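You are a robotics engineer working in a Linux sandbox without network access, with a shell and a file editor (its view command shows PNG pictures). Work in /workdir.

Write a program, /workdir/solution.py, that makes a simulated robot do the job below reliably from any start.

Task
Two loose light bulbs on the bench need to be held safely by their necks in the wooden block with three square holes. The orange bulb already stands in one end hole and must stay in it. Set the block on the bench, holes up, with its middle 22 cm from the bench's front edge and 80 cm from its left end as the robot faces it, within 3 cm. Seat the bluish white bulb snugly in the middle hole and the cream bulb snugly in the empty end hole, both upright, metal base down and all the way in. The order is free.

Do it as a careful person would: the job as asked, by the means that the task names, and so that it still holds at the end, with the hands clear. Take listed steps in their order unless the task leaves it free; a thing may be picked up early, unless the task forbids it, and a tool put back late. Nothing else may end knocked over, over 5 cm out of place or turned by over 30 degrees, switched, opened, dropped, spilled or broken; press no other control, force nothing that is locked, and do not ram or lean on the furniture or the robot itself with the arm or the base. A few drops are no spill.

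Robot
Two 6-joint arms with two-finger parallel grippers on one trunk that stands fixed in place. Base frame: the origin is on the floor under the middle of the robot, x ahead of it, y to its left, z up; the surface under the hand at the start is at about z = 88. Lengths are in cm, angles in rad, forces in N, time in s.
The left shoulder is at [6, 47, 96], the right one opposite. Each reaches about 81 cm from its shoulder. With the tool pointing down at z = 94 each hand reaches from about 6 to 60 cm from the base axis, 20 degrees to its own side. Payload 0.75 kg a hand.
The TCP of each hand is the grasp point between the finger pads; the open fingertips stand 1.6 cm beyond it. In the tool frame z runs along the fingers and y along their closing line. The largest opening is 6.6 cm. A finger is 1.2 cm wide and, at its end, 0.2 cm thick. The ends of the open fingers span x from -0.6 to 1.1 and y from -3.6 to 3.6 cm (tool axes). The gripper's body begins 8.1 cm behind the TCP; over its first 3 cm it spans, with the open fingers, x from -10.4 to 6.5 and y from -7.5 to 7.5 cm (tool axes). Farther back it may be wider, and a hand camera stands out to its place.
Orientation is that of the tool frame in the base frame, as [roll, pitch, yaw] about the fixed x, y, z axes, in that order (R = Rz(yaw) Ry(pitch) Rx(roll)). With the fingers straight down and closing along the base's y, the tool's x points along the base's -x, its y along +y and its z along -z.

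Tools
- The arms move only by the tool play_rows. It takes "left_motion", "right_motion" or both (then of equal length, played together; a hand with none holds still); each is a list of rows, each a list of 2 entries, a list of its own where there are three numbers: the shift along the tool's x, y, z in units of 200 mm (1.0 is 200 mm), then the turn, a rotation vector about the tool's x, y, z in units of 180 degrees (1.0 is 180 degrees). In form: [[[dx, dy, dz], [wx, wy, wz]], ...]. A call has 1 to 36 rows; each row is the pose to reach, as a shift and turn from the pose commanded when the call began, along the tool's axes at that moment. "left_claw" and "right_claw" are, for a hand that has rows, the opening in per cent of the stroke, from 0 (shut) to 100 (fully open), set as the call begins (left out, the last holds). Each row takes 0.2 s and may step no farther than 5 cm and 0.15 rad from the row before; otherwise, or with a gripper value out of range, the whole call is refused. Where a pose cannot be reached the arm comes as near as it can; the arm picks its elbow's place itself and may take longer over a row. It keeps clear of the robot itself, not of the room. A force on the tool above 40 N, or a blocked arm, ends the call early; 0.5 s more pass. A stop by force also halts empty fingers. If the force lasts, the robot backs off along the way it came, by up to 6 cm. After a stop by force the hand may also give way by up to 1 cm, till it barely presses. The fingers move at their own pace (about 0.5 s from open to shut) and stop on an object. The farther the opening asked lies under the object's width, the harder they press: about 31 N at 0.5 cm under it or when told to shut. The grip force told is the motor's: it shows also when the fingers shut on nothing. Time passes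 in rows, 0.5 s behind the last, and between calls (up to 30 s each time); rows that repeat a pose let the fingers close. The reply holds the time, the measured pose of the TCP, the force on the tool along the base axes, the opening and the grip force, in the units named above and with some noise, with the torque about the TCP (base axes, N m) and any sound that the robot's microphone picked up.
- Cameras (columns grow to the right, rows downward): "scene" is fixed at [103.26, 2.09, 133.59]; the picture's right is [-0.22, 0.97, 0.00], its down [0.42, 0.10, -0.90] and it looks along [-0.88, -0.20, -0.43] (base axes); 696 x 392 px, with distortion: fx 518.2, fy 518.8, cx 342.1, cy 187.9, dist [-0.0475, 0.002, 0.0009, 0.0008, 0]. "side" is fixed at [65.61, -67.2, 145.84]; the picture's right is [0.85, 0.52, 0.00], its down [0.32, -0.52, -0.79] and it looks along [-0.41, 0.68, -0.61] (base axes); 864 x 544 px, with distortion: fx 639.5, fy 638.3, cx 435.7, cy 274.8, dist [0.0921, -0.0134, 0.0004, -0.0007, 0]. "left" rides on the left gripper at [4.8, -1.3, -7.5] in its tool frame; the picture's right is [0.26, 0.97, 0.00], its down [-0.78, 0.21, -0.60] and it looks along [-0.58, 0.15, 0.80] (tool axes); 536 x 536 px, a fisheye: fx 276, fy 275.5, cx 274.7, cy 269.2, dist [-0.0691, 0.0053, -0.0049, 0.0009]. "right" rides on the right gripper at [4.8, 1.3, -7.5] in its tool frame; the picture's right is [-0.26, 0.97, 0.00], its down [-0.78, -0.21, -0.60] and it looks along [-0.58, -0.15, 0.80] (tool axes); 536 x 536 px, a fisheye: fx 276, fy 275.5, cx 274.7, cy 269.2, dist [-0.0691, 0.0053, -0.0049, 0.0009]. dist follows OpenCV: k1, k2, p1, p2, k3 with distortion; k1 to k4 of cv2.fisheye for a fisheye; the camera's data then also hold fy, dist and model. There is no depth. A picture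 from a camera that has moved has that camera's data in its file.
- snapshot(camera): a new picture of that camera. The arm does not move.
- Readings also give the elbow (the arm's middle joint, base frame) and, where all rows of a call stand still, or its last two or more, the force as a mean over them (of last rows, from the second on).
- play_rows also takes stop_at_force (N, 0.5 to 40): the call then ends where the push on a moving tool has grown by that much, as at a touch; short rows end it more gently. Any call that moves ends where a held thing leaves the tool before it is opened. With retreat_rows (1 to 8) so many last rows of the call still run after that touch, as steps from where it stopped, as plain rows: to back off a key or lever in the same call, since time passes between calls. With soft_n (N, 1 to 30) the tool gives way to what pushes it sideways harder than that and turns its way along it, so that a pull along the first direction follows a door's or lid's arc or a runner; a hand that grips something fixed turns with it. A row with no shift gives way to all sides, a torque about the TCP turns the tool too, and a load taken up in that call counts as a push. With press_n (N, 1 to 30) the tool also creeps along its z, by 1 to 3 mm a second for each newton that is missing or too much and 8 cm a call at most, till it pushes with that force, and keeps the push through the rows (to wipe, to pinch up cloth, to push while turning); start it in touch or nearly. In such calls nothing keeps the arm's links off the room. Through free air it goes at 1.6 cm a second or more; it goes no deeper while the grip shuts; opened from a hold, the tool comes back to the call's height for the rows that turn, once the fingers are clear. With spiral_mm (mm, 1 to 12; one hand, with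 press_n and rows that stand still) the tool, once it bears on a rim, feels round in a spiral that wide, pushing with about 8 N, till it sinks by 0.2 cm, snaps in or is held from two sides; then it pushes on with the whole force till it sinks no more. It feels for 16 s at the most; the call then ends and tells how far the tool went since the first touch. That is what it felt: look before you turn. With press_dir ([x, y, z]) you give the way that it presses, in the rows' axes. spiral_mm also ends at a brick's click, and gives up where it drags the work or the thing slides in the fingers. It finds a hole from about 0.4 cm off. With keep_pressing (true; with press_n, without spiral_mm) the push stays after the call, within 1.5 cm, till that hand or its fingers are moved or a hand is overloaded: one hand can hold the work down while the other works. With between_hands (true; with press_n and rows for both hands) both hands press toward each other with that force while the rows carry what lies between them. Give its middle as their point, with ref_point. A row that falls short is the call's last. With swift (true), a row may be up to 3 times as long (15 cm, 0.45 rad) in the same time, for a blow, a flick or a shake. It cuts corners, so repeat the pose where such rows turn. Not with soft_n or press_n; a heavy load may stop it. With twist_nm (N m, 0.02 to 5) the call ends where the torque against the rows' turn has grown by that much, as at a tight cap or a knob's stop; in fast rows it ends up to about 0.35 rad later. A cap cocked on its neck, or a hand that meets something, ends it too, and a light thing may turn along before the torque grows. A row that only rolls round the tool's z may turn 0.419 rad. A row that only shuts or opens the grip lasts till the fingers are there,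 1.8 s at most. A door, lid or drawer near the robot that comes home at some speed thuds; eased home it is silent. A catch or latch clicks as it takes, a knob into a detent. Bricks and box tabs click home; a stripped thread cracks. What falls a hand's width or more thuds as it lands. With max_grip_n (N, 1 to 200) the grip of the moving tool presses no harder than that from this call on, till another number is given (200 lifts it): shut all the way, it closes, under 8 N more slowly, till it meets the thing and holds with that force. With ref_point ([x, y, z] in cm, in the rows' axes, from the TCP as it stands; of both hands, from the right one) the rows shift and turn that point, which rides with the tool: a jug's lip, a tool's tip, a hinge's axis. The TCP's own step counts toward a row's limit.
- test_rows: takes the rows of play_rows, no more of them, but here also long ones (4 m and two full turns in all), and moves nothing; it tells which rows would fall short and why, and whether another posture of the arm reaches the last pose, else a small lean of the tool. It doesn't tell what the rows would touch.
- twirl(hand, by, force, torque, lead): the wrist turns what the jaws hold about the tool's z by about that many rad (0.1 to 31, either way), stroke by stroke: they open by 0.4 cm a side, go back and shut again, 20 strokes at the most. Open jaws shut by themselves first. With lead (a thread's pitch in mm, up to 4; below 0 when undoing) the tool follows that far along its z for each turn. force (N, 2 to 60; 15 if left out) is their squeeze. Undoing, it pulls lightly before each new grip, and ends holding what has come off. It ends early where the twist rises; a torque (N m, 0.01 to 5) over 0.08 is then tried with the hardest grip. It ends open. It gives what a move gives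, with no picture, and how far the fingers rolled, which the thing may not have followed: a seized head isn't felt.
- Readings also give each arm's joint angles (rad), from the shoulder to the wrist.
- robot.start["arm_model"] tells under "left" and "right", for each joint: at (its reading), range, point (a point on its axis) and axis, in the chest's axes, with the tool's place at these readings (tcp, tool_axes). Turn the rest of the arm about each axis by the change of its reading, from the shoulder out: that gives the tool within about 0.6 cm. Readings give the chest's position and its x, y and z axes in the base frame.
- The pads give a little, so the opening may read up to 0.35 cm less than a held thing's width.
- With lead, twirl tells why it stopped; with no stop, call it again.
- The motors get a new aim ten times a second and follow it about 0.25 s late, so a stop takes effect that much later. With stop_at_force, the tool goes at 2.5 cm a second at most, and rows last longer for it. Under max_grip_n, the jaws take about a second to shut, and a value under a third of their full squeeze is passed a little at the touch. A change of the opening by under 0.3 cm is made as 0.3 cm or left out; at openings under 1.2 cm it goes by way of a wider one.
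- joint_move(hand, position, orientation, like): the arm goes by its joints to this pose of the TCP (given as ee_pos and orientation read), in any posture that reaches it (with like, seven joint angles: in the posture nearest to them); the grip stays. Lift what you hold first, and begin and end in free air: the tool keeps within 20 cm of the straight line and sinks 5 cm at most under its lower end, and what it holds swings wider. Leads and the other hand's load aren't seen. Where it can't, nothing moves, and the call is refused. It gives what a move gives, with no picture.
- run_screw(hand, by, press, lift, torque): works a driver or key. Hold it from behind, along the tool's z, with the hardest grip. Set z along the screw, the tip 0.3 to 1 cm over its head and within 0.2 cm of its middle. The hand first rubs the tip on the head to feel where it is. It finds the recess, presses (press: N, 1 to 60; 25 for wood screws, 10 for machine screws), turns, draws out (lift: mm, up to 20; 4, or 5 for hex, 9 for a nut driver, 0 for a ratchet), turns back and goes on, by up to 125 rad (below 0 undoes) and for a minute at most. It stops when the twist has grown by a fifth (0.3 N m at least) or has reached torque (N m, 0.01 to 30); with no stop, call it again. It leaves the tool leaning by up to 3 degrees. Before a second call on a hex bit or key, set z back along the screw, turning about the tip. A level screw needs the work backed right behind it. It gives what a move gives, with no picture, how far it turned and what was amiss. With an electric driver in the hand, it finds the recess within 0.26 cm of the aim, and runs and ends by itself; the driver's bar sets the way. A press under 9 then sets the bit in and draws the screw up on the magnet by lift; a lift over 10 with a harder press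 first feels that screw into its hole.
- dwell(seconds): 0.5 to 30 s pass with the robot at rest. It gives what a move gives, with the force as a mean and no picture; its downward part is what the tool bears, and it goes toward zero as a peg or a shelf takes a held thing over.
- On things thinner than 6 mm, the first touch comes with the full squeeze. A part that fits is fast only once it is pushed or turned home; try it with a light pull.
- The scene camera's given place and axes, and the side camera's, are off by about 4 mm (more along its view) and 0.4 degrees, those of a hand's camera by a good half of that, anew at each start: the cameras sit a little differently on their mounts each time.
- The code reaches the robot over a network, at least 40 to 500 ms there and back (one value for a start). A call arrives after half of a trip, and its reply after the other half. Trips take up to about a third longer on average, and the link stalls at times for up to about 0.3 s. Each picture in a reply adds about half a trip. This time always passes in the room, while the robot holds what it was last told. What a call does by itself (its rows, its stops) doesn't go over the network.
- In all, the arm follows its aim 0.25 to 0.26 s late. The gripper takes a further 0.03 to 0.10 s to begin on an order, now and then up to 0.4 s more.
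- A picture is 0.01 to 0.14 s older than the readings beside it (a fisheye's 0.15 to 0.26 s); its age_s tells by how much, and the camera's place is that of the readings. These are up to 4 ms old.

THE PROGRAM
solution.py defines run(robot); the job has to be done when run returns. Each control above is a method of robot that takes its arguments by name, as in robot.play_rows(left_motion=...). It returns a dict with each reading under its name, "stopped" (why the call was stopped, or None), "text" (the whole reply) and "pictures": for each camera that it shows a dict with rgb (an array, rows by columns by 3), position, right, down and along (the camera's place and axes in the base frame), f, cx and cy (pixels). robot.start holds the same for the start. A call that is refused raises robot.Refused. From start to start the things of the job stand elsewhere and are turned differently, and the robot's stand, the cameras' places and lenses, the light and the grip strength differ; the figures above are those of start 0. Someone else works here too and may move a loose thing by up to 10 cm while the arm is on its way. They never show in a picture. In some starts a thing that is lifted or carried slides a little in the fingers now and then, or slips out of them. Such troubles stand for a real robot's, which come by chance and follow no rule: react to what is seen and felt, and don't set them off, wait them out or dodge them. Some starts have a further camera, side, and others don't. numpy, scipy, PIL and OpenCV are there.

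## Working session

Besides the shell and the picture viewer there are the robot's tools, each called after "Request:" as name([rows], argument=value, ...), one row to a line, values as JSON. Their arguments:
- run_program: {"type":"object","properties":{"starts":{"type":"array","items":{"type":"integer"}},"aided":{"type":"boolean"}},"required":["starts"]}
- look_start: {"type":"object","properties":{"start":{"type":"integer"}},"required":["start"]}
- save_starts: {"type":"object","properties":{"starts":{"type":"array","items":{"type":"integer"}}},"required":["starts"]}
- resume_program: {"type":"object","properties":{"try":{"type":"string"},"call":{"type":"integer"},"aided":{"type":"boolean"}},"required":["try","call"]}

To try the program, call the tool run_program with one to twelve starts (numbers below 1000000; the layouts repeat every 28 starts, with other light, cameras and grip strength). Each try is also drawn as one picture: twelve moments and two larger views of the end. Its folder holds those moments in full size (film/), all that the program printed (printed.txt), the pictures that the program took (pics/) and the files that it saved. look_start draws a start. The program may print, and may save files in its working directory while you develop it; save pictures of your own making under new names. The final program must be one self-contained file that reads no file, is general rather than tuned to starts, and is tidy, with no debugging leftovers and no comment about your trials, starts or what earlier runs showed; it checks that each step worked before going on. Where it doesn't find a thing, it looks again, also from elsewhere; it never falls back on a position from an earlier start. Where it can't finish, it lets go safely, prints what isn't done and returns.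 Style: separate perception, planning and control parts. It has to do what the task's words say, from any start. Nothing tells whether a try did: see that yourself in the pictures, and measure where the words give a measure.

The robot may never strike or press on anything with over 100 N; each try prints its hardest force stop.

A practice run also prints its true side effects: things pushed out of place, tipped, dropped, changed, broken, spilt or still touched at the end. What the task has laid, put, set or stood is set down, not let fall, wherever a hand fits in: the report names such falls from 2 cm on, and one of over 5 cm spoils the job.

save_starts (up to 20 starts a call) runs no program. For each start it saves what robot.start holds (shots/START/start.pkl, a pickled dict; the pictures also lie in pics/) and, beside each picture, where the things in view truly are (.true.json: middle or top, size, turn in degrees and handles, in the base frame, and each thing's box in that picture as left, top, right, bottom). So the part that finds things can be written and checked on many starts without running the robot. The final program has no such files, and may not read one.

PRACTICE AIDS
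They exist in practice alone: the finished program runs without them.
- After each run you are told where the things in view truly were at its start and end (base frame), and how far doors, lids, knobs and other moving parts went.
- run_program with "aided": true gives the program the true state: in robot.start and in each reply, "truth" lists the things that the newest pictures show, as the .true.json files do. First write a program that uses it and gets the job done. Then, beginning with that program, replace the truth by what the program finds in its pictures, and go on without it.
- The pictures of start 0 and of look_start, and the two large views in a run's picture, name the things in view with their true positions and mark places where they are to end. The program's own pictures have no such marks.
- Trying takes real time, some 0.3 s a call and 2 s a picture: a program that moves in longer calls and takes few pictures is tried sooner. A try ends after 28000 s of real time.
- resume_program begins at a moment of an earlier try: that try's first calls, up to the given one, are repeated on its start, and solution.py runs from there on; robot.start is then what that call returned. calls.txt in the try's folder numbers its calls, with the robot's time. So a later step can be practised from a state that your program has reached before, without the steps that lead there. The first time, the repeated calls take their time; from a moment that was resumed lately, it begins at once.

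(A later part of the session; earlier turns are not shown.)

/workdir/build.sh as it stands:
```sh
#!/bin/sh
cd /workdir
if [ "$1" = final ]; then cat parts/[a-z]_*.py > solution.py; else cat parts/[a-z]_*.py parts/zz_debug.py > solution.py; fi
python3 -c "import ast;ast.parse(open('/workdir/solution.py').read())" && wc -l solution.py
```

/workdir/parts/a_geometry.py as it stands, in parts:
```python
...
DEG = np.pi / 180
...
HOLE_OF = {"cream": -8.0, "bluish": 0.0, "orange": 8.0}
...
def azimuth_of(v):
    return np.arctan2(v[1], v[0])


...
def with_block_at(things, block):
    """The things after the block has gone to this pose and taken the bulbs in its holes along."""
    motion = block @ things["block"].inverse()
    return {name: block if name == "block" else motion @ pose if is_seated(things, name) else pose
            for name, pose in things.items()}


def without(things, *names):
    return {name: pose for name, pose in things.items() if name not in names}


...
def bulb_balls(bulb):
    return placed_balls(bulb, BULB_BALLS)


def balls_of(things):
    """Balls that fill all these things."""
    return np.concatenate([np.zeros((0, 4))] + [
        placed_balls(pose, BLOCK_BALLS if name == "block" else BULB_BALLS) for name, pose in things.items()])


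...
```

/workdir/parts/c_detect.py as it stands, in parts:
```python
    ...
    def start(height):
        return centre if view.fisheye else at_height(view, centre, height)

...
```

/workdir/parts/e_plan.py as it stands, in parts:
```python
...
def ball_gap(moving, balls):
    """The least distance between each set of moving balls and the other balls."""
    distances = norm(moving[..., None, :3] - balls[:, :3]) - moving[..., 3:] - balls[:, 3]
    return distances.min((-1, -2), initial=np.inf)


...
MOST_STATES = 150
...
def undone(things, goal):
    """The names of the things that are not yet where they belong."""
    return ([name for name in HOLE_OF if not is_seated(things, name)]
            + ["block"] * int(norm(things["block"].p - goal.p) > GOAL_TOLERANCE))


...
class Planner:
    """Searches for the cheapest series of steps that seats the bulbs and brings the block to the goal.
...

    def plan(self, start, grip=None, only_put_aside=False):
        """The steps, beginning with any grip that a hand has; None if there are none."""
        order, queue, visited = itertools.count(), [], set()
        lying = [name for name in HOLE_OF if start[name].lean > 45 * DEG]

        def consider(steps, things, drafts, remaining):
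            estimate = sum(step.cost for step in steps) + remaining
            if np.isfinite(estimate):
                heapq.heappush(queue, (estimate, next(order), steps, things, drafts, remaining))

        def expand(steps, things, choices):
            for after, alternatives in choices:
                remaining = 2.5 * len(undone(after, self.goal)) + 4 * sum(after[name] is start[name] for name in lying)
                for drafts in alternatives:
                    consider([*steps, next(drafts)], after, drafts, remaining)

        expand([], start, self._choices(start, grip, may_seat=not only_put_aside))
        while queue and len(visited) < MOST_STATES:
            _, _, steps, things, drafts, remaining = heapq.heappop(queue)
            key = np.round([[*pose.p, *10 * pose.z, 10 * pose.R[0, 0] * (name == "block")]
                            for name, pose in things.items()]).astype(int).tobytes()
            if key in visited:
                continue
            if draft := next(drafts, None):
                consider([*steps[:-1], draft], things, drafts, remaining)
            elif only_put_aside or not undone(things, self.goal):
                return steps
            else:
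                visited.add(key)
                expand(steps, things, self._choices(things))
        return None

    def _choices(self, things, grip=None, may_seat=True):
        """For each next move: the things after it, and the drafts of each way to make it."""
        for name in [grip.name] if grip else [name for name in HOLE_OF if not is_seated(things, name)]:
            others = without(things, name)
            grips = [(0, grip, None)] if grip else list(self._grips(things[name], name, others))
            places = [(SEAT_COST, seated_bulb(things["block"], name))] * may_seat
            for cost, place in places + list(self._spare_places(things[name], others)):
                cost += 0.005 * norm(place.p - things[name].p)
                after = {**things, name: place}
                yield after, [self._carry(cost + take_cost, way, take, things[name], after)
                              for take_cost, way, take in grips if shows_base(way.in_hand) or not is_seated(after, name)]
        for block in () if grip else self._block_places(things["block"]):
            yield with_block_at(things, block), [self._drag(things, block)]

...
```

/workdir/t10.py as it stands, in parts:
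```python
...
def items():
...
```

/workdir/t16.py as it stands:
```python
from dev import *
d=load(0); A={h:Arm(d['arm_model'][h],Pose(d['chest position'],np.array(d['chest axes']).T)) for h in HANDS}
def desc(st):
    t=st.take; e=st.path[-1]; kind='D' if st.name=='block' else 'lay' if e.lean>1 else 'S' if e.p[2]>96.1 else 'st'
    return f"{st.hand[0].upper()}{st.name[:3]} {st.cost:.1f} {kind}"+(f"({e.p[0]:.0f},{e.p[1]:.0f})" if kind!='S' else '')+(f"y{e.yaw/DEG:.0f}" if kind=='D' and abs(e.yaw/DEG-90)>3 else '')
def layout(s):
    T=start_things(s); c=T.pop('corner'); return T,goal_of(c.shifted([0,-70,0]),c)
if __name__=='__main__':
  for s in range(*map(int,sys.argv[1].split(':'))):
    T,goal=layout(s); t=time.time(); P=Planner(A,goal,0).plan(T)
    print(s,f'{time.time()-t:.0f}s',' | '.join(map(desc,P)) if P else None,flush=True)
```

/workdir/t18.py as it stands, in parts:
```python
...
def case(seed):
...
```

```bash
cd /workdir && cat parts/d_world.py parts/zz_debug.py
```

```text
# ======================================================================================
# Perception: keeping track of the things and of the hands' true places
# ======================================================================================

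THINGS, BENCH_EDGES = ("block", *HOLE_OF), ("front", "corner")
SHORT_SEARCH, LONG_SEARCH = (8, 5, 3, 3), (30, 20, 13, 9, 6, 4, 3, 3)
CLEAR_SUPPORT = 0.85
JOINT_ERRORS = np.array([2.0, 0.7, 0.9, 3.2, 2.4, 3.2]) * DEG
HAND_FLEX = spread(0.22, 0.28, 0.5 * DEG, 0.5 * DEG)
CAMERA_MOUNTING = spread(0.5, 0.5, 0.4 * DEG, 0.4 * DEG)
PICTURE_NOISE = spread(0.05, 0.05, 0.06 * DEG, 0.06 * DEG)
ROUGH, TOUCHED, UNTOUCHED = (np.diag(spread(doubt, 0, 0, 5 * DEG * doubt) ** 2) for doubt in (2.5, 0.7, 0.04))


def at_rest(name, pose, block):
    """The nearest pose in which the thing can rest, and the play that it has there."""
    x, y, _ = pose.p
    if name not in HOLE_OF:
        return on_bench(x, y, pose.yaw), spread(0.02 if name == "block" else 0.15, 0.02, 0.1 * DEG, 0.2 * DEG)
    if pose.lean > 60 * DEG and pose.p[2] < BENCH_Z + LYING_HEIGHT + 1.2:
        return lying_bulb(x, y, azimuth_of(-pose.z), min(pose.lean, LYING_LEAN)), spread(0.15, 0.2, 4 * DEG, 6 * DEG)
    if pose.lean > 10 * DEG:
        return pose, spread(0.4, 0.4, 8 * DEG, 8 * DEG)
    for seat in () if block is None else (seated_bulb(block, hole) for hole in HOLE_OF):
        if norm(seat.p[:2] - (x, y)) < 2.6:
            return seat, spread(0.25, 0.15, 1.5 * DEG, 1e-3)
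    return standing_bulb(x, y), spread(0.04, 0.04, 0.2 * DEG, 1e-3)


def swings(in_hand, step):
    """A held bulb's pose, and those to which it can swing about the line between the fingers."""
    angles = sorted(np.arange(-70 * DEG, 71 * DEG, step), key=abs)
    return Pose(in_hand.p, turn(np.outer(angles, [0, 1, 0])) @ in_hand.R)


def fit_held(view, tool, others, name, guesses):
    """The held bulb's pose in the tool's frame that fits best, and its support; earlier guesses win ties."""
    world_view, view.pose = view.pose, tool.inverse() @ view.pose
    others = {other: tool.inverse() @ pose for other, pose in others.items()}
    best_merit, best = -np.inf, None
    for guess in guesses:
        things = fit(view, {**others, name: guess}, {name: np.array([0.35, 0.15, 0.35, 2 * DEG, 4 * DEG, 2 * DEG])},
                     LONG_SEARCH[2:] if view.fisheye else SHORT_SEARCH[1:])
        share, count = support(view, name, things)
        if count * (share - 0.5) > best_merit + 1.5:
            best_merit, best = count * (share - 0.5), (things[name], share * (count >= 25))
    view.pose = world_view
    return best


def joint_doubt(arm):
    """The covariance of the joints' errors, which leave the fingertips nearly right in an easy posture."""
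    covariance = np.diag(JOINT_ERRORS ** 2)
    shift = arm.jacobian(Pose(arm.shoulder + [45, 0, 0], pointing(0, 0)))[:3] @ np.sqrt(covariance)
    return np.sqrt(covariance) @ np.linalg.inv(np.eye(6) + shift.T @ shift / 0.45 ** 2) @ np.sqrt(covariance)


class Belief:
    """The joint covariance of named errors of six numbers each; pick selects one of them."""

    def __init__(self, names, covariance=0):
        size = 6 * len(names)
        self.pick = dict(zip(names, np.eye(size).reshape(-1, 6, size)))
        self.covariance = np.zeros((size, size)) + covariance

    def loosened(self, name, fresh, keep=0):
        """The belief after an error has kept only a share of itself and got a fresh part."""
        pick = self.pick[name]
        fade = np.eye(len(pick.T)) - (1 - keep) * pick.T @ pick
        return Belief(self.pick, fade @ self.covariance @ fade + pick.T @ fresh @ pick)


@dataclass
class Sighting:
    """A picture's account of the things and its "camera": what was expected and what was fitted, and
    for each thing in view the supported share of its outline and the number of its points."""
    belief: Belief
    expected: dict
    fitted: dict
    shares: dict

    @property
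    def seen(self):
        return [name for name, (share, _) in self.shares.items() if share >= GOOD_SUPPORT]

    @property
    def merit(self):
        return sum(count * max(share - 0.45, 0) for share, count in self.shares.values())


class World:
    """A Kalman filter for the places of the things and the errors of the joints, hands and cameras."""

    def __init__(self, arms, fixed_cameras):
        self.arms, self.things, self.edges = arms, {}, {}
        self.missing, self.grip = set(THINGS), None
        doubts = {**{("joints", hand): joint_doubt(arm) for hand, arm in arms.items()},
                  **dict.fromkeys(HANDS, np.diag(HAND_FLEX ** 2)),
                  **dict.fromkeys(fixed_cameras, np.diag(CAMERA_MOUNTING ** 2))}
        self.errors = {name: np.zeros(6) for name in doubts}
        self.belief = Belief([*doubts, *THINGS, *BENCH_EDGES])
        for name, doubt in doubts.items():
            self.belief = self.belief.loosened(name, doubt)
        self.looked_from = {}

    def true_tool(self, hand, told):
        arm = self.arms[hand]
        return arm.tools(arm.postures(told) + self.errors["joints", hand]) + self.errors[hand]

    def told_tool(self, hand, true):
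        arm = self.arms[hand]
        return arm.tools(arm.postures(true + -self.errors[hand]) - self.errors["joints", hand])

    def carry(self, told):
        """Move the held thing along with the hand."""
        name = self.grip.name
        pose = self.true_tool(self.grip.hand, told) @ self.grip.in_hand
        self.things = (with_block_at(self.things, on_bench(*pose.p[:2], pose.yaw)) if name == "block"
                       else {**self.things, name: pose})
        self.belief = self.belief.loosened(name, TOUCHED)

    def release(self):
        """Take it that the held thing has come to rest."""
        self.grip = None
        self._adopt(self.things)

    def aim(self, view, camera):
        """Give a view the pose that its camera is believed to have."""
        view.pose = (self.true_tool(camera, view.tool) @ view.tool.inverse() @ view.told if camera in HANDS
                     else view.told + self.errors[camera])

    def add_edge(self, name, pose):
        self.edges[name] = pose
        self.belief = self.belief.loosened(name, ROUGH)

    def update(self, view, camera, edges=()):
        """Take in a picture, and the named edges of the bench in it; returns the names that it shows."""
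        self._let_time_pass(view, camera)
        edges = {name: self.edges[name] for name in edges}
        sighting = self._track(view, camera, edges, {})
        unclear = (self.missing | set(sighting.shares)) & set(THINGS) - {*sighting.seen, self._held_bulb()}
        found = self._detect(view, sighting.fitted, unclear) if unclear else {}
        if found:
            sighting = max(sighting, self._track(view, camera, edges, found), key=lambda other: other.merit)
        seen = set(sighting.seen)
        if seen:
            self._take_in(view, camera, sighting)
        if camera in HANDS:
            self.missing |= {name for name, (share, count) in sighting.shares.items()
                             if name in THINGS and share < 0.35 and count >= 60}
        self.missing -= seen
        if self.grip and self.grip.hand == camera:
            seen |= self._measure_grip(view, seen)
        elif self._held_bulb() in self.missing:
            self._measure_swing(view)
        return seen

    def _held_bulb(self):
        return self.grip.name if self.grip and self.grip.name in HOLE_OF else None

    def _let_time_pass(self, view, camera):
        """A hand flexes anew as it moves, and a thing may have crept."""
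        if camera in HANDS:
            step = view.tool - self.looked_from.get(camera, view.tool)
            keep = 0.95 * np.exp(-norm(step[:3]) / 40 - norm(step[3:]) / 1.5)
            self.errors[camera] = keep * self.errors[camera]
            self.belief = self.belief.loosened(camera, (1 - keep ** 2) * np.diag(HAND_FLEX ** 2), keep)
            self.looked_from[camera] = view.tool
        for name in self.things:
            self.belief = self.belief.loosened(name, UNTOUCHED, keep=1)

    def _linear_model(self, view, camera, poses, names):
        """How the camera's and the named things' poses depend on the errors, and their own spreads."""
        pick = self.belief.pick
        rows, spreads = [pick[camera]], {"camera": PICTURE_NOISE}
        if camera in HANDS:
            joints = self.arms[camera].jacobian(view.tool) @ pick["joints", camera]
            rows = [lever(view.told.p - view.tool.p) @ (joints + pick[camera])]
        for name in names:
            rides = name in HOLE_OF and "block" in poses and is_seated(poses, name)
            rows.append(lever(poses[name].p - poses["block"].p) @ pick["block"] if rides else pick[name])
            spreads[name] = at_rest(name, poses[name], poses.get("block"))[1]
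        return np.vstack(rows), spreads

    def _track(self, view, camera, edges, found):
        """Fit the camera and the things in view together, searching ever wider till all fits well."""
        belief, things = self.belief, self._with({**edges, **found})
        for name in found:
            belief = belief.loosened(name, ROUGH)
        self.aim(view, camera)
        expected = {**things, "camera": view.pose}

        def in_view(poses):
            return [name for name in without(poses, self._held_bulb())
                    if (not view.fisheye or norm(poses[name].p - view.pose.p) < HAND_SIGHT)
                    and len(visible_outline(view, name, poses).points) >= (50 if name == "block" else 28)]

        def attempt(names, reaches, slack):
            view.pose = expected["camera"]
            rows, spreads = self._linear_model(view, camera, things, names)
            spreads.update({name: spreads[name] + spread(slack, 0, 0, 5 * DEG * slack) for name in names})
            fitted = fit(view, things, spreads, reaches, rows @ belief.covariance @ rows.T) if names else things
            shares = {name: support(view, name, fitted) for name in in_view(fitted) if name in names}
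            return Sighting(belief, expected, {**fitted, "camera": view.pose}, shares)

        names, wide = in_view(things), LONG_SEARCH if view.fisheye else LONG_SEARCH[2:]
        best = attempt(names, SHORT_SEARCH, 0)
        for slack in (0, 1.0):
            if any(share < CLEAR_SUPPORT for share, _ in best.shares.values()):
                best = max(best, attempt(names, wide, slack), key=lambda sighting: sighting.merit)
        view.pose = best.fitted["camera"] if best.seen else expected["camera"]
        return best

    def _take_in(self, view, camera, sighting):
        """The filter's update. Where a picture is much likelier with one thing moved, it has been moved."""
        names = ["camera", *sighting.seen]
        view.pose = sighting.fitted["camera"]
        equations, offsets, weights = edge_equations(view, without(sighting.fitted, "camera"), names, 3)
        weighted = equations.T * weights / (1 + offsets ** 2)
        information = weighted @ equations
        drift = np.concatenate([sighting.fitted[name] - sighting.expected[name] for name in names])
        pull = information @ drift + weighted @ offsets
        rows, spreads = self._linear_model(view, camera, sighting.expected, sighting.seen)

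        def explained(belief, surprise):
            covariance = rows @ belief.covariance @ rows.T + np.diag(np.concatenate(list(spreads.values())) ** 2)
            gain = np.linalg.inv(np.eye(len(pull)) + information @ covariance)
            steps = covariance @ gain @ pull
            return (pull @ steps + np.linalg.slogdet(gain)[1]) / 2 - surprise, belief, gain, steps

        accounts = [explained(sighting.belief, 0)]
        accounts += [explained(sighting.belief.loosened(name, ROUGH), 5) for name in sighting.seen]
        _, belief, gain, steps = max(accounts, key=lambda account: account[0])
        link = belief.covariance @ rows.T
        change = dict(zip(belief.pick, (link @ gain @ pull).reshape(-1, 6)))
        self.belief = Belief(belief.pick, belief.covariance - link @ gain @ information @ link.T)
        self.errors = {name: error + change[name] for name, error in self.errors.items()}
        poses = {name: pose + change[name] for name, pose in {**self.things, **self.edges}.items()
                 if name in BENCH_EDGES or name == "block" or "block" not in self.things or not is_seated(self.things, name)}
        poses.update({name: sighting.expected[name] + step for name, step in zip(names, steps.reshape(-1, 6))})
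        view.pose = poses.pop("camera")
        if camera in HANDS:
            self.errors[camera] = np.zeros(6)
            self.errors[camera] = view.true_tool() - self.true_tool(camera, view.tool)
        self._adopt(poses)

    def _with(self, poses):
        """The things with some of them at new poses, all at rest but a held bulb."""
        things, poses = self.things, without(poses, self._held_bulb())
        if "block" in poses:
            block = at_rest("block", poses["block"], None)[0]
            things = with_block_at(things, block) if "block" in things else {**things, "block": block}
        return {**things, **{name: at_rest(name, pose, things.get("block"))[0] for name, pose in poses.items()}}

    def _adopt(self, poses):
        poses = self._with(poses)
        self.things = without(poses, *BENCH_EDGES)
        self.edges.update(without(poses, *THINGS))

    def _detect(self, view, things, unclear):
        bulbs = find_bulbs(view, None if "block" in unclear else things["block"])
        found = {name: pose if pose.lean > 10 * DEG else Pose(at_height(view, pose.p, GLOBE_HEIGHT + PLATE * (name == "orange")))
                 for name, pose in bulbs.items() if name in unclear}
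        if "block" in unclear and "orange" in bulbs:
            block = find_block(view, bulbs)
            found.update({"block": block} if block else {})
        return found

    def _measure_grip(self, view, seen):
        """Find how the held thing sits in the hand; returns its name if the picture shows that. A bulb
        that has swung till its globe hides its base counts as missing."""
        name, before, tool = self.grip.name, self.grip.in_hand, view.true_tool()
        if name == "block":
            self.grip.in_hand = tool.inverse() @ self.things["block"]
            return set()
        others = {other: self.things[other] for other in seen & {"block"}}
        in_hand, share = fit_held(view, tool, others, name, [before])
        if share < CLEAR_SUPPORT or not shows_base(in_hand):
            end_on = Pose(before.p, turn_onto(UP, CAMERA_IN_TOOL - before.p))
            slides = level_grid((-1.6, 1.7), (-0.8, 1.7), 0.8, 0).reshape(-1, 3)[:, [0, 2, 1]]
            globe, _ = fit_held(view, tool, others, name, end_on.shifted(slides))
            in_hand, share = fit_held(view, tool, others, name, swings(Pose(globe.p, before.R), 10 * DEG))
        if share < GOOD_SUPPORT:
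            return set()
        self.grip.in_hand = in_hand
        self.carry(view.tool)
        if shows_base(in_hand):
            self.missing.discard(name)
        elif differs(in_hand, before, 0.5, 8 * DEG):
            self.missing.add(name)
        return {name}

    def _measure_swing(self, view):
        """Look for the base of the held bulb where the hand's own camera doesn't see it."""
        name, before = self.grip.name, self.grip.in_hand
        tool = self.things[name] @ before.inverse()
        guesses = [guess for guess in swings(before, 5 * DEG) if not shows_base(guess)]
        in_hand, share = fit_held(view, tool, without(self.things, name), name, guesses or [before])
        things = {**self.things, name: tool @ in_hand}
        if share > GOOD_SUPPORT and supported_stem(view, name, things) >= 18:
            self.grip.in_hand = Pose(before.p, in_hand.R)
            self.things[name] = tool @ self.grip.in_hand
            self.missing.discard(name)


# ---------------- development only ----------------
import pickle, time, traceback
_T = {'warm white bulb': 'cream', 'daylight bulb': 'bluish', 'amber bulb': 'orange', 'bulb holding block': 'block'}
class Recorder:
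    def __init__(self, robot):
        self.r, self.Refused, self.start = robot, robot.Refused, robot.start
        self.log = [('start', {}, self.pack(robot.start))]
        self.truth = robot.start.get('truth'); self.t = robot.start.get('time_s', 0); self.n = 0; self.pics = 0
    def pack(self, reply):
        out = dict(reply)
        out['pictures'] = {c: {**p, 'rgb': cv2.imencode('.png', np.asarray(p['rgb'], np.uint8))[1]} for c, p in reply.get('pictures', {}).items()}
        return out
    def __getattr__(self, name):
        def call(**kw):
            reply = getattr(self.r, name)(**kw)
            self.n += 1; self.pics += name == 'snapshot'
            self.log.append((name, kw, self.pack(reply)))
            if name == 'snapshot': self.truth = reply.get('truth')
            self.t = reply.get('time_s', self.t)
            if reply.get('stopped'): dbg('   STOPPED', reply['stopped'])
            if 'heard' in reply.get('text', ''): dbg('   HEARD', [l for l in reply['text'].split('\n') if 'heard' in l])
            if 'out of reach' in reply.get('text', ''): dbg('   REACH', [l[:150] for l in reply['text'].split('\n') if 'out of reach' in l])
            return reply
        def guarded(**kw):
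            try: return call(**kw)
            except self.Refused as e: dbg('   REFUSED', e); raise
        return guarded
_S = {}
def dbg(*a):
    r = _S.get('rec')
    print(f'[{r.n:3d} {r.t:5.0f}]' if r else '', *a, file=_S['out'], flush=True)
def _f(v, n=1): return '[' + ' '.join(f'{x:.{n}f}' for x in np.ravel(v)) + ']'
def _pose(p): return f'{_f(p.p)} az{azimuth_of(p.z)/DEG:.0f} tilt{np.arccos(-p.z[2])/DEG:.0f}'
def _state(world, seen=()):
    T = {_T[t['name']]: t for t in _S['rec'].truth or [] if t['name'] in _T}
    out = []
    for n, p in world.things.items():
        if n not in seen and n not in world.missing: continue
        c = p.p + [0, 0, 1.4] if n == 'block' else p.p - (GLOBE_HEIGHT - 5.3) * p.z
        s = f"{n[:2]}{'?' if n in world.missing else ''}{_f(c)}" + (f'y{p.yaw/DEG:.0f}' if n == 'block' else f'l{p.lean/DEG:.0f}' if p.lean > 0.01 else '')
        if n in T: s += f"e{_f(c - T[n]['centre'])}" + (f"{wrapped(2*(p.yaw-T[n]['yaw']*DEG))/2/DEG:+.0f}" if n == 'block' else f"L{T[n]['tilt']}" if T[n].get('tilt') else '')
        out.append(s)
    return ' '.join(out)
def _wrap(cls, name, before=None, after=None):
    f = getattr(cls, name)
    def g(self, *a, **k):
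        if before: before(self, *a, **k)
        t = time.process_time()
        r = f(self, *a, **k)
        if after: after(self, r, time.process_time() - t, *a, **k)
        return r
    setattr(cls, name, g)
def _plain(o):
    if isinstance(o, Pose): return ('Pose', o.p.copy(), o.R.copy())
    if isinstance(o, Grip): return ('Grip', o.hand, o.name, _plain(o.in_hand))
    if isinstance(o, Belief): return ('Belief', list(o.pick), o.covariance.copy())
    if isinstance(o, dict): return {k: _plain(v) for k, v in o.items() if k != 'arms'}
    if isinstance(o, set): return set(o)
    return o
_S['states'] = []
def _pre(self, view, camera, edges=()):
    m = _S['job'].machine
    _S['states'].append((_S['rec'].n, camera, _plain(vars(self)), _plain(view.tool), m.mount_errors.get(camera), m.readings.get(camera + '_opening'), list(edges)))
def _upd(self, seen, dt, view, camera, edges=()):
    extra = f' J{_f(self.errors["joints", camera]/DEG)} flex{_f(self.errors[camera][:3])}' if camera in HANDS else ''
    if self.grip and self.grip.name != 'block': extra += f' inhand{_f(self.grip.in_hand.p,2)} ax{_f(self.grip.in_hand.z,2)}'
    dbg(f'  look {camera} {dt:.1f}s', _state(self, seen), extra)
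_wrap(World, 'update', before=_pre, after=_upd)
_wrap(Planner, 'plan', after=lambda self, steps, dt, *a: dbg(f'PLAN {dt:.1f}s', ' | '.join(f'{s.hand} {s.name} c{s.cost:.1f} take {_pose(s.take) if s.take else None} to {_f(s.path[-1].p)}' for s in steps or [])))
_wrap(Machine, 'follow', after=lambda self, r, dt, hand, w, speed, corrections=1: corrections and dbg(f'   moved {hand} {_pose(self.tool(hand))} miss{_f((w[-1]-self.tool(hand))[:3],2)} F{_f(self.readings[hand+"_force"],0)}'))
_wrap(Machine, 'set_jaws', after=lambda self, r, dt, hand, *a: dbg(f'   jaws {hand} {self.opening(hand)} F{_f(self.readings[hand+"_force"],0)}'))
for _n in [n for n, v in vars(Job).items() if callable(v) and n in ('take', 'lift_bulb', 'put_bulb', 'drag_block', 'let_go', 'recover', 'check_result', 'put_aside', 'give_up')]:
    _wrap(Job, _n, before=lambda self, *a, _n=_n, **k: dbg(_n.upper()))
_wrap(Job, 'sight_edge', after=lambda self, e, dt, name, *a: dbg(' edge', name, e[1] and (_f(e[1].p), f'{e[1].yaw/DEG:.1f}')))
_wrap(Job, 'measure_bench', after=lambda self, e, dt: dbg('GOAL', _f(self.goal.p), f'{self.goal.yaw/DEG:.1f}'))
_wrap(Job, 'check_result', after=lambda self, e, dt: dbg('RESULT goal', _f(self.goal.p), 'block', _f(self.world.things['block'].p)))
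_init = Trouble.__init__
Trouble.__init__ = lambda self, *a: (dbg('TROUBLE', *a), _init(self, *a))[1]
def run(robot):
    _S['out'] = open('log.txt', 'w') if not getattr(type(robot), 'replay', False) else __import__('sys').stdout
    _S['rec'] = rec = Recorder(robot); _S['states'] = []
    try:
        _S['job'] = job = Job(rec)
        dbg('mount', {h: _f(m, 2) for h, m in job.machine.mount_errors.items()})
        job.run()
    except Exception:
        dbg(traceback.format_exc()); print(traceback.format_exc()[-600:])
    finally:
        dbg('END pics', rec.pics)
        if not getattr(type(robot), 'replay', False):
            pickle.dump(rec.log, open('log.pkl', 'wb')); pickle.dump(_S['states'], open('states.pkl', 'wb'))
```

```bash
cd /workdir && cat parts/a_geometry.py; cat t18.py; cat summ.py
```

```text
"""Seat two light bulbs in a wooden block and set the block at its place on the bench.

The parts, in order: geometry, perception, planning, control, and the job itself.
Lengths are in cm, angles in rad, and places in the robot's base frame.
"""
import heapq
import itertools
from collections import Counter
from contextlib import suppress
from dataclasses import dataclass
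from functools import cache, partial

import cv2
import numpy as np
from scipy import ndimage
from scipy.spatial.transform import Rotation

# ======================================================================================
# Geometry: poses and the shapes of the things
# ======================================================================================

HANDS = ("left", "right")
UP = np.array([0.0, 0.0, 1.0])
DEG = np.pi / 180
BENCH_Z = 88.0
FULL_OPENING = 6.6
CAMERA_IN_TOOL = np.array([4.8, 0, -7.5])

# The block's frame lies under its middle, x along its length towards the orange bulb.
BLOCK_LENGTH, BLOCK_WIDTH, BLOCK_HEIGHT, PLATE = 24.0, 6.0, 2.8, 0.5
COLLAR, HOLE = 5.9, 3.1
HOLE_OF = {"cream": -8.0, "bluish": 0.0, "orange": 8.0}
BLOCK_BALLS = np.array([[x + a, b, 1.6, 1.3] for x in HOLE_OF.values()
                        for a in (-1.8, 0, 1.8) for b in (-1.8, 0, 1.8) if a or b])

# A bulb's frame lies in the centre of its globe, z pointing away from the metal base.
GLOBE, GLOBE_HEIGHT = 2.95, 7.85
BASE_RADIUS, BASE_LENGTH, FOOT_RADIUS, FOOT_CHAMFER = 1.25, 2.66, 1.16, 0.12
PROFILE = np.array([  # height over the foot, radius
    [2.7, 1.25], [3.85, 1.48], [4.8, 1.86], [5.85, 2.37], [6.55, 2.7], [7.3, 2.92], [8.0, 3.02],
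    [8.75, 2.87], [9.5, 2.61], [10.1, 2.11], [10.6, 1.5], [10.9, 0.76], [11.0, 0.0]])
BULB_BALLS = np.array([[0, 0, z, radius] for z, radius in (
    (0, GLOBE), (-2.3, 2.15), (-3.7, 1.55), (-5.2, BASE_RADIUS), (-6.65, BASE_RADIUS))])
LYING_HEIGHT, LYING_LEAN = 2.85, 78 * DEG


def unit(v):
    v = np.asarray(v, float)
    return v / np.maximum(np.linalg.norm(v, axis=-1, keepdims=True), 1e-12)


def norm(v):
    return np.linalg.norm(v, axis=-1)


def turn(rotvec):
    return Rotation.from_rotvec(rotvec).as_matrix()


def rotvec(matrix):
    return Rotation.from_matrix(matrix).as_rotvec()


def turn_onto(a, b):
    """The shortest turn that takes the direction a onto b."""
    axis = np.cross(a, b)
    return turn(unit(axis) * np.arctan2(norm(axis), np.dot(a, b)))


def level(azimuth):
    return np.array([np.cos(azimuth), np.sin(azimuth), 0.0])


def azimuth_of(v):
    return np.arctan2(v[1], v[0])


def wrapped(angle):
    return (angle + np.pi) % (2 * np.pi) - np.pi


class Pose:
    """A place p and an orientation R, or a whole array of them."""

    def __init__(self, p, R=np.eye(3)):
        shape = np.broadcast_shapes(np.shape(p)[:-1], np.shape(R)[:-2])
        self.p = np.broadcast_to(np.asarray(p, float), shape + (3,)).copy()
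        self.R = np.broadcast_to(np.asarray(R, float), shape + (3, 3)).copy()

    def __getitem__(self, index):
        return Pose(self.p[index], self.R[index])

    def __len__(self):
        return len(self.p)

    def __matmul__(self, other):
        return Pose(self.p + (self.R @ other.p[..., None])[..., 0], self.R @ other.R)

    def __sub__(self, other):
        """The shift and the rotation vector that lead from other to self."""
        return np.concatenate([self.p - other.p, rotvec(self.R @ other.R.T)])

    def __add__(self, step):
        return Pose(self.p + step[..., :3], turn(step[..., 3:]) @ self.R)

    def inverse(self):
        return Pose(-self.R.T @ self.p, self.R.T)

    def place(self, points):
        """Points of this frame in the outer one; an array of poses gives an array of results."""
        return np.asarray(points, float) @ self.R.swapaxes(-1, -2) + self._origin()

    def local(self, points):
        return (np.asarray(points, float) - self._origin()) @ self.R

    def _origin(self):
        return self.p if self.p.ndim == 1 else self.p[..., None, :]

    def shifted(self, shift):
        return Pose(self.p + shift, self.R)

    def backed(self, distance):
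        return self.shifted(-distance * self.z)

    @property
    def z(self):
        return self.R[..., 2]

    @property
    def yaw(self):
        return azimuth_of(self.R[:, 0])

    @property
    def lean(self):
        return np.arccos(np.clip(self.R[2, 2], -1, 1))


def differs(pose, other, shift, angle):
    """Whether the places lie farther apart than shift, or the z axes by more than angle."""
    return norm(pose.p - other.p) > shift or norm(pose.z - other.z) > angle


def lever(arm):
    """The matrix that turns a body's small shift and turn into those of a point so far along it."""
    return np.block([[np.eye(3), np.cross(np.eye(3), arm).T], [np.zeros((3, 3)), np.eye(3)]])


def stacked(poses):
    return Pose([pose.p for pose in poses], [pose.R for pose in poses])


def joined(arrays):
    return Pose(np.concatenate([poses.p for poses in arrays]), np.concatenate([poses.R for poses in arrays]))


def along_path(waypoints, shift_step, turn_step):
    """An array of poses that lead through the waypoints in steps no longer than these."""
    legs = [waypoints[0][None]]
    for a, b in zip(waypoints, waypoints[1:]):
        step = b - a
        count = int(max(norm(step[:3]) / shift_step, norm(step[3:]) / turn_step)) + 1
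        legs.append(a + np.outer(np.arange(1, count + 1) / count, step))
    return joined(legs)


def on_bench(x, y, yaw=0.0):
    return Pose([x, y, BENCH_Z], turn(UP * yaw))


def standing_bulb(x, y):
    return Pose([x, y, BENCH_Z + GLOBE_HEIGHT])


def lying_bulb(x, y, base_azimuth, lean=LYING_LEAN):
    axis = np.cos(lean) * UP - np.sin(lean) * level(base_azimuth)
    return Pose([x, y, BENCH_Z + LYING_HEIGHT], turn_onto(UP, axis))


def seated_bulb(block, name):
    return Pose(block.place([HOLE_OF[name], 0, PLATE + GLOBE_HEIGHT]))


def foot_of(bulb):
    return bulb.p - GLOBE_HEIGHT * bulb.z


def is_seated(things, name):
    """Whether the bulb stands upright on the floor of its hole."""
    x, y, z = things["block"].local(foot_of(things[name])) - [HOLE_OF[name], 0, PLATE]
    return max(abs(x), abs(y)) < 0.9 and abs(z) < 0.8 and things[name].lean < 12 * DEG


def with_block_at(things, block):
    """The things after the block has gone to this pose and taken the bulbs in its holes along."""
    motion = block @ things["block"].inverse()
    return {name: block if name == "block" else motion @ pose if is_seated(things, name) else pose
            for name, pose in things.items()}


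def without(things, *names):
    return {name: pose for name, pose in things.items() if name not in names}


def placed_balls(pose, balls):
    """Balls, as rows of x, y, z and radius, taken from the pose's frame to the outer one."""
    centres = pose.place(balls[:, :3])
    return np.concatenate([centres, np.broadcast_to(balls[:, 3:], centres.shape[:-1] + (1,))], -1)


def bulb_balls(bulb):
    return placed_balls(bulb, BULB_BALLS)


def balls_of(things):
    """Balls that fill all these things."""
    return np.concatenate([np.zeros((0, 4))] + [
        placed_balls(pose, BLOCK_BALLS if name == "block" else BULB_BALLS) for name, pose in things.items()])


def block_boxes():
    """The plate and the bars of the collars, each as its low and high corner."""
    outer, inner = COLLAR / 2, HOLE / 2
    boxes = [[[-BLOCK_LENGTH / 2, -BLOCK_WIDTH / 2, 0], [BLOCK_LENGTH / 2, BLOCK_WIDTH / 2, PLATE]]]
    for x, (a, b) in itertools.product(HOLE_OF.values(), [(-outer, -inner), (inner, outer)]):
        boxes.append([[x + a, -outer, PLATE], [x + b, outer, BLOCK_HEIGHT]])
        boxes.append([[x - inner, a, PLATE], [x + inner, b, BLOCK_HEIGHT]])
    return np.array(boxes, float)


def block_edges(spacing=0.45):
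    """Points on the block's sharp edges, and the edges' directions there."""
    def square(x, half_x, half_y, z):
        return [np.array([x + a * half_x, b * half_y, z])
                for a, b in ((-1, -1), (1, -1), (1, 1), (-1, 1))]

    loops = [square(0, BLOCK_LENGTH / 2, BLOCK_WIDTH / 2, z) for z in (0, PLATE)]
    lines = []
    for x in HOLE_OF.values():
        loops += [square(x, side / 2, side / 2, BLOCK_HEIGHT) for side in (COLLAR, HOLE)]
        lines += [(top - (BLOCK_HEIGHT - PLATE) * UP, top) for top in loops[-2]]
    lines += [(loop[k - 1], loop[k]) for loop in loops for k in range(4)]
    points, directions = [], []
    for a, b in lines:
        count = int(norm(b - a) / spacing)
        points += list(np.linspace(a, b, count + 1)[1:-1])
        directions += [unit(b - a)] * (count - 1)
    return np.array(points), np.array(directions)


BLOCK_BOXES = block_boxes()
BLOCK_EDGES = block_edges()


@dataclass
class Grip:
    """A hand's hold on a thing, with the thing's pose in the tool's frame."""
    hand: str
    name: str
    in_hand: Pose


def shows_base(in_hand):
    """Whether the hand's camera sees a held bulb's base beside its globe."""
    return in_hand.z @ unit(CAMERA_IN_TOOL - in_hand.p) < np.cos(42 * DEG) and in_hand.z[0] < 0


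# ======================================================================================
# Geometry: the arms
# ======================================================================================

TOOL_IN_WRIST = np.array([[0, 0, 1], [0, 1, 0], [-1, 0, 0]])


def pointing(azimuth, tilt):
    """The tool's orientation with level jaws, the fingers tilted from straight down towards an
    azimuth and the camera under them."""
    angles = np.stack(np.broadcast_arrays(azimuth, np.pi - tilt), -1)
    return Rotation.from_euler("ZY", angles.reshape(-1, 2)).as_matrix().reshape(angles.shape[:-1] + (3, 3))


def opposite_angle(a, b, c):
    """The angle of a triangle that lies opposite its side c."""
    return np.arccos(np.clip((a ** 2 + b ** 2 - c ** 2) / (2 * a * b), -1, 1))


class Arm:
    """An arm's kinematics. A posture is the arm's azimuth, the upper arm's rise, the elbow's inner
    angle, the forearm's roll, and the wrist's pitch and roll."""

    def __init__(self, model, chest):
        points = np.array(model["point"], float)
        self.shoulder = chest.place(points[1])
        self.upper_arm, self.forearm = norm(points[3] - points[1]), norm(points[5] - points[3])
        self.hand = norm(model["tcp"] - points[5])

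    def wrists(self, tools):
        """The wrist's places, from the shoulder."""
        return tools.backed(self.hand).p - self.shoulder

    def postures(self, tools):
        x, y, z = self.wrists(tools).reshape(-1, 3).T
        span = norm(np.column_stack([x, y, z]))
        azimuth, elbow = np.arctan2(y, x), opposite_angle(self.upper_arm, self.forearm, span)
        rise = np.arcsin(z / span) + opposite_angle(self.upper_arm, span, self.forearm)
        forearm = Rotation.from_euler("ZY", np.column_stack([azimuth, np.pi - rise - elbow])).as_matrix()
        m = forearm.swapaxes(1, 2) @ tools.R.reshape(-1, 3, 3) @ TOOL_IN_WRIST.T
        angles = [azimuth, rise, elbow, np.arctan2(m[:, 1, 0], -m[:, 2, 0]),
                  np.arccos(np.clip(m[:, 0, 0], -1, 1)), np.arctan2(m[:, 0, 1], m[:, 0, 2])]
        return np.column_stack(angles).reshape(tools.p.shape[:-1] + (6,))

    def tools(self, postures):
        azimuth, rise, elbow = np.moveaxis(postures[..., :3], -1, 0)
        upper_arm, forearm = (Rotation.from_euler("ZY", np.stack([azimuth, dip], -1)).as_matrix()
                              for dip in (-rise, np.pi - rise - elbow))
        wrist = self.shoulder + self.upper_arm * upper_arm[..., 0] + self.forearm * forearm[..., 0]
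        joints = Rotation.from_euler("XYX", postures[..., 3:]).as_matrix()
        return Pose(wrist, forearm @ joints @ TOOL_IN_WRIST).backed(-self.hand)

    def jacobian(self, tool):
        """How the tool shifts and turns with each joint."""
        posture = self.postures(tool)
        return np.column_stack([self.tools(posture + step) - self.tools(posture) for step in 1e-4 * np.eye(6)]) / 1e-4
# Monte-Carlo of plans with a toppled bulb
from t16 import *
def case(seed):
    g=np.random.default_rng(seed); T,goal=layout(seed%28); front=goal.p[0]-22
    name,other=g.permutation(['cream','bluish']).tolist()
    if g.random()<0.4: T[other]=seated_bulb(T['block'],other)
    if g.random()<0.3: T=with_block_at(T,on_bench(*goal.p[:2],np.pi/2))
    for _ in range(500):
        p=T[name].p+g.uniform(3,12)*level(g.uniform(0,7)); b=lying_bulb(*p[:2],g.uniform(0,2*np.pi))
        if front+0.5<p[0]<front+28 and ball_gap(bulb_balls(b),balls_of(without(T,name)))>0.2: break
    T[name]=b
    if ball_gap(bulb_balls(T[other]),balls_of(without(T,other)))<0.5 and not is_seated(T,other): return None
    return T,goal,name
if __name__=='__main__':
  for seed in range(*map(int,sys.argv[1].split(':'))):
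    c=case(seed)
    if not c: continue
    T,goal,name=c; t=time.time(); P=Planner(A,goal,0).plan(T); b=T[name]
    print('FAIL' if not P else 'HARD' if max(p.cost for p in P)>7 else 'ok',seed,f'{time.time()-t:.0f}s',name[:3],b.p[:2].round(),f'az{azimuth_of(-b.z)/DEG:.0f} gap{ball_gap(bulb_balls(b),balls_of(without(T,name))):.1f}',' | '.join(map(desc,P)) if P else None,flush=True)
"""one line per run: python3 summ.py 'glob'"""
import sys,glob,pickle,re,numpy as np
for d in sorted(glob.glob('/workdir/runs/'+sys.argv[1]),key=lambda d:(d.split('/')[-1][:3],int(d.split('start')[1]))):
    try: L=pickle.load(open(d+'/log.pkl','rb'))
    except Exception: print(d,'no log'); continue
    txt=open(d+'/log.txt').read(); T={}; hi={}
    for name,kw,r in L:
        for t in r.get('truth') or []:
            T[t['name']]=t
            if t['name'] in('daylight bulb','warm white bulb'): hi[t['name'][0]]=max(hi.get(t['name'][0],0),t['centre'][2]-93.3)
    out=d.split('/')[-1]+f" t{L[-1][2].get('time_s',0):.0f}"
    if T:
        b=T['bulb holding block']; top=T['repair bench top']['top']; e=np.array(b['centre'][:2])-(top[0]-16,top[1]+10)
        out+=f" goal{np.round(e,1).tolist()} yaw{b['yaw']:.0f} z{[T[n]['centre'][2] for n in('daylight bulb','warm white bulb','amber bulb')]} hi{[round(v) for v in hi.values()]}"
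    steps=''.join({'LIFT_BULB':'L','PUT_BULB':'P','DRAG_BLOCK':'D','CHECK_RESULT':'C','PUT_ASIDE':'A','GIVE_UP':'G','RECOVER':'!'}[m] for m in re.findall(r'\] (LIFT_BULB|PUT_BULB|DRAG_BLOCK|CHECK_RESULT|PUT_ASIDE|GIVE_UP|RECOVER)',txt))
    print(out,steps)
    for m in re.findall(r'\[ *(\d+) +\d+\] +(TROUBLE|HEARD|REACH|REFUSED|Traceback) ?(.*)',txt): print('     ',m[0],m[1][0],m[2][:110])
```

```bash
cd /workdir && python3 - <<'EOF'
p='parts/e_plan.py'; s=open(p).read()
old=s[s.index('    def plan(self, start, grip=None, only_put_aside=False):'):s.index('    def _choices(self')]
new='''    def plan(self, start, grip=None, only_put_aside=False):
        """The steps, beginning with any grip that a hand has. Where none do the whole job, those that
        do the most of it; None if none are of any use."""
        order, queue, visited = itertools.count(), [], set()
        lying = [name for name in HOLE_OF if start[name].lean > 45 * DEG]

        def remaining_cost(things):
            return 2.5 * len(undone(things, self.goal)) + 4 * sum(things[name] is start[name] for name in lying)

        def consider(steps, things, drafts, remaining):
            estimate = sum(step.cost for step in steps) + remaining
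            if np.isfinite(estimate):
                heapq.heappush(queue, (estimate, next(order), steps, things, drafts, remaining))

        def expand(steps, choices):
            for after, alternatives in choices:
                remaining = remaining_cost(after)
                for drafts in alternatives:
                    consider([*steps, next(drafts)], after, drafts, remaining)

        expand([], self._choices(start, grip, may_seat=not only_put_aside))
        least_remaining, best = np.inf if grip else remaining_cost(start), None
        while queue and len(visited) < MOST_STATES:
            _, _, steps, things, drafts, remaining = heapq.heappop(queue)
            key = np.round([[*pose.p, *10 * pose.z, 10 * pose.R[0, 0] * (name == "block")]
                            for name, pose in things.items()]).astype(int).tobytes()
            if key in visited:
                continue
            if draft := next(drafts, None):
                consider([*steps[:-1], draft], things, drafts, remaining)
                continue
            if only_put_aside or not undone(things, self.goal):
                return steps
            if remaining < least_remaining:
                least_remaining, best = remaining, steps
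            visited.add(key)
            expand(steps, self._choices(things))
        return best

'''
s=s.replace(old,new); open(p,'w').write(s)
EOF
cat > t20.py <<'EOF'
from t18 import *
for seed in map(int,sys.argv[1:]):
    T,goal,name=case(seed); t=time.time(); P=Planner(A,goal,0).plan(T); b=T[name]
    print(seed,f'{time.time()-t:.0f}s',name[:3],b.p[:2].round(),f'az{azimuth_of(-b.z)/DEG:.0f} gap{ball_gap(bulb_balls(b),balls_of(without(T,name))):.1f}',{n:(p.p[:2].round().tolist(),round(p.yaw/DEG)) for n,p in T.items()},goal.p.round(),'\n    ',' | '.join(map(desc,P)) if P else None,flush=True)
EOF
OMP_NUM_THREADS=1 python3 t20.py 11 39 95 25 30 47 54 90; ./build.sh
```

```text
11 38s blu [44. 20.] az-26 gap18.1 {'block': ([60.0, -11.0], 90), 'bluish': ([44.0, 20.0], 41), 'cream': ([50.0, -17.0], 0), 'orange': ([60.0, -3.0], 0)} [57.  0. 88.] 
     Rcre 2.4 S | Lblu 4.0 st(45,20) | Rblo 3.2 D(57,0)
39 39s cre [ 46. -22.] az-75 gap10.8 {'block': ([57.0, 0.0], 90), 'bluish': ([42.0, 17.0], 0), 'cream': ([46.0, -22.0], 12), 'orange': ([57.0, 8.0], 0)} [57.  0. 88.] 
     Rcre 3.5 S
95 30s cre [ 43. -15.] az172 gap9.0 {'block': ([57.0, 0.0], 90), 'bluish': ([42.0, 17.0], 0), 'cream': ([43.0, -15.0], 27), 'orange': ([57.0, 8.0], 0)} [57.  0. 88.] 
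     Rcre 3.4 S
25 9s blu [52. 17.] az70 gap9.0 {'block': ([47.0, -5.0], 90), 'bluish': ([52.0, 17.0], -16), 'cream': ([47.0, -13.0], 0), 'orange': ([47.0, 3.0], 0)} [47. -5. 88.] 
     Lblu 11.7 S
30 8s blu [44. 12.] az-128 gap2.0 {'block': ([52.0, 0.0], 90), 'bluish': ([44.0, 12.0], -29), 'cream': ([43.0, -32.0], 0), 'orange': ([52.0, 8.0], 0)} [52.  0. 88.] 
     Lblu 9.5 S | Rcre 2.5 S
47 38s blu [45.  4.] az115 gap8.6 {'block': ([46.0, -19.0], 90), 'bluish': ([45.0, 4.0], 20), 'cream': ([34.0, -28.0], 0), 'orange': ([46.0, -11.0], 0)} [52.  0. 88.] 
     Lblu 7.6 st(40,4) | Rblu 2.7 S | Rcre 2.4 S | Rblo 2.6 D(52,0)
54 15s cre [ 56. -17.] az164 gap8.0 {'block': ([52.0, 5.0], 90), 'bluish': ([46.0, 17.0], 0), 'cream': ([56.0, -17.0], 38), 'orange': ([52.0, 13.0], 0)} [52.  5. 88.] 
     Rcre 8.4 S | Lblu 5.2 S
90 24s blu [54. 10.] az45 gap21.1 {'block': ([56.0, -26.0], 90), 'bluish': ([54.0, 10.0], -33), 'cream': ([44.0, -28.0], 0), 'orange': ([56.0, -18.0], 0)} [52. -5. 88.] 
     Lblu 8.9 st(40,4) | Rblu 2.8 S | Rcre 2.4 S | Rblo 2.8 D(52,-5)
2112 solution.py
```

```bash
cd /workdir && cat > t21.py <<'EOF'
from t18 import *
def apply(T,s):
    return with_block_at(T,s.path[-1]) if s.name=='block' else {**T,s.name:s.path[-1]}
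for seed in map(int,sys.argv[1:]):
    T,goal,name=case(seed)
    for k in range(8):
        if not undone(T,goal): print('   done'); break
        t=time.time(); P=Planner(A,goal,k).plan(T)
        print(seed,k,f'{time.time()-t:.0f}s',' | '.join(map(desc,P)) if P else None,flush=True)
        if not P: break
        T=apply(T,P[0])
EOF
OMP_NUM_THREADS=1 python3 t21.py 11 39 95; OMP_NUM_THREADS=1 python3 t16.py 11:12
```

```text
11 0 42s Rcre 2.4 S | Lblu 4.0 st(45,20) | Rblo 3.2 D(57,0)
11 1 38s Lblu 4.1 st(45,4) | Rblu 4.7 S | Rblo 3.2 D(57,0)
11 2 1s Rblu 4.7 S | Rblo 3.2 D(57,0)
11 3 0s Rblo 3.2 D(57,0)
   done
39 0 38s Rcre 3.5 S
39 1 7s Lblu 10.3 S
   done
95 0 27s Rcre 3.4 S
95 1 6s Lblu 10.3 S
   done
11 9s Rcre 2.4 S | Rblo 3.6 D(57,0)y75 | Lblu 5.6 S
```

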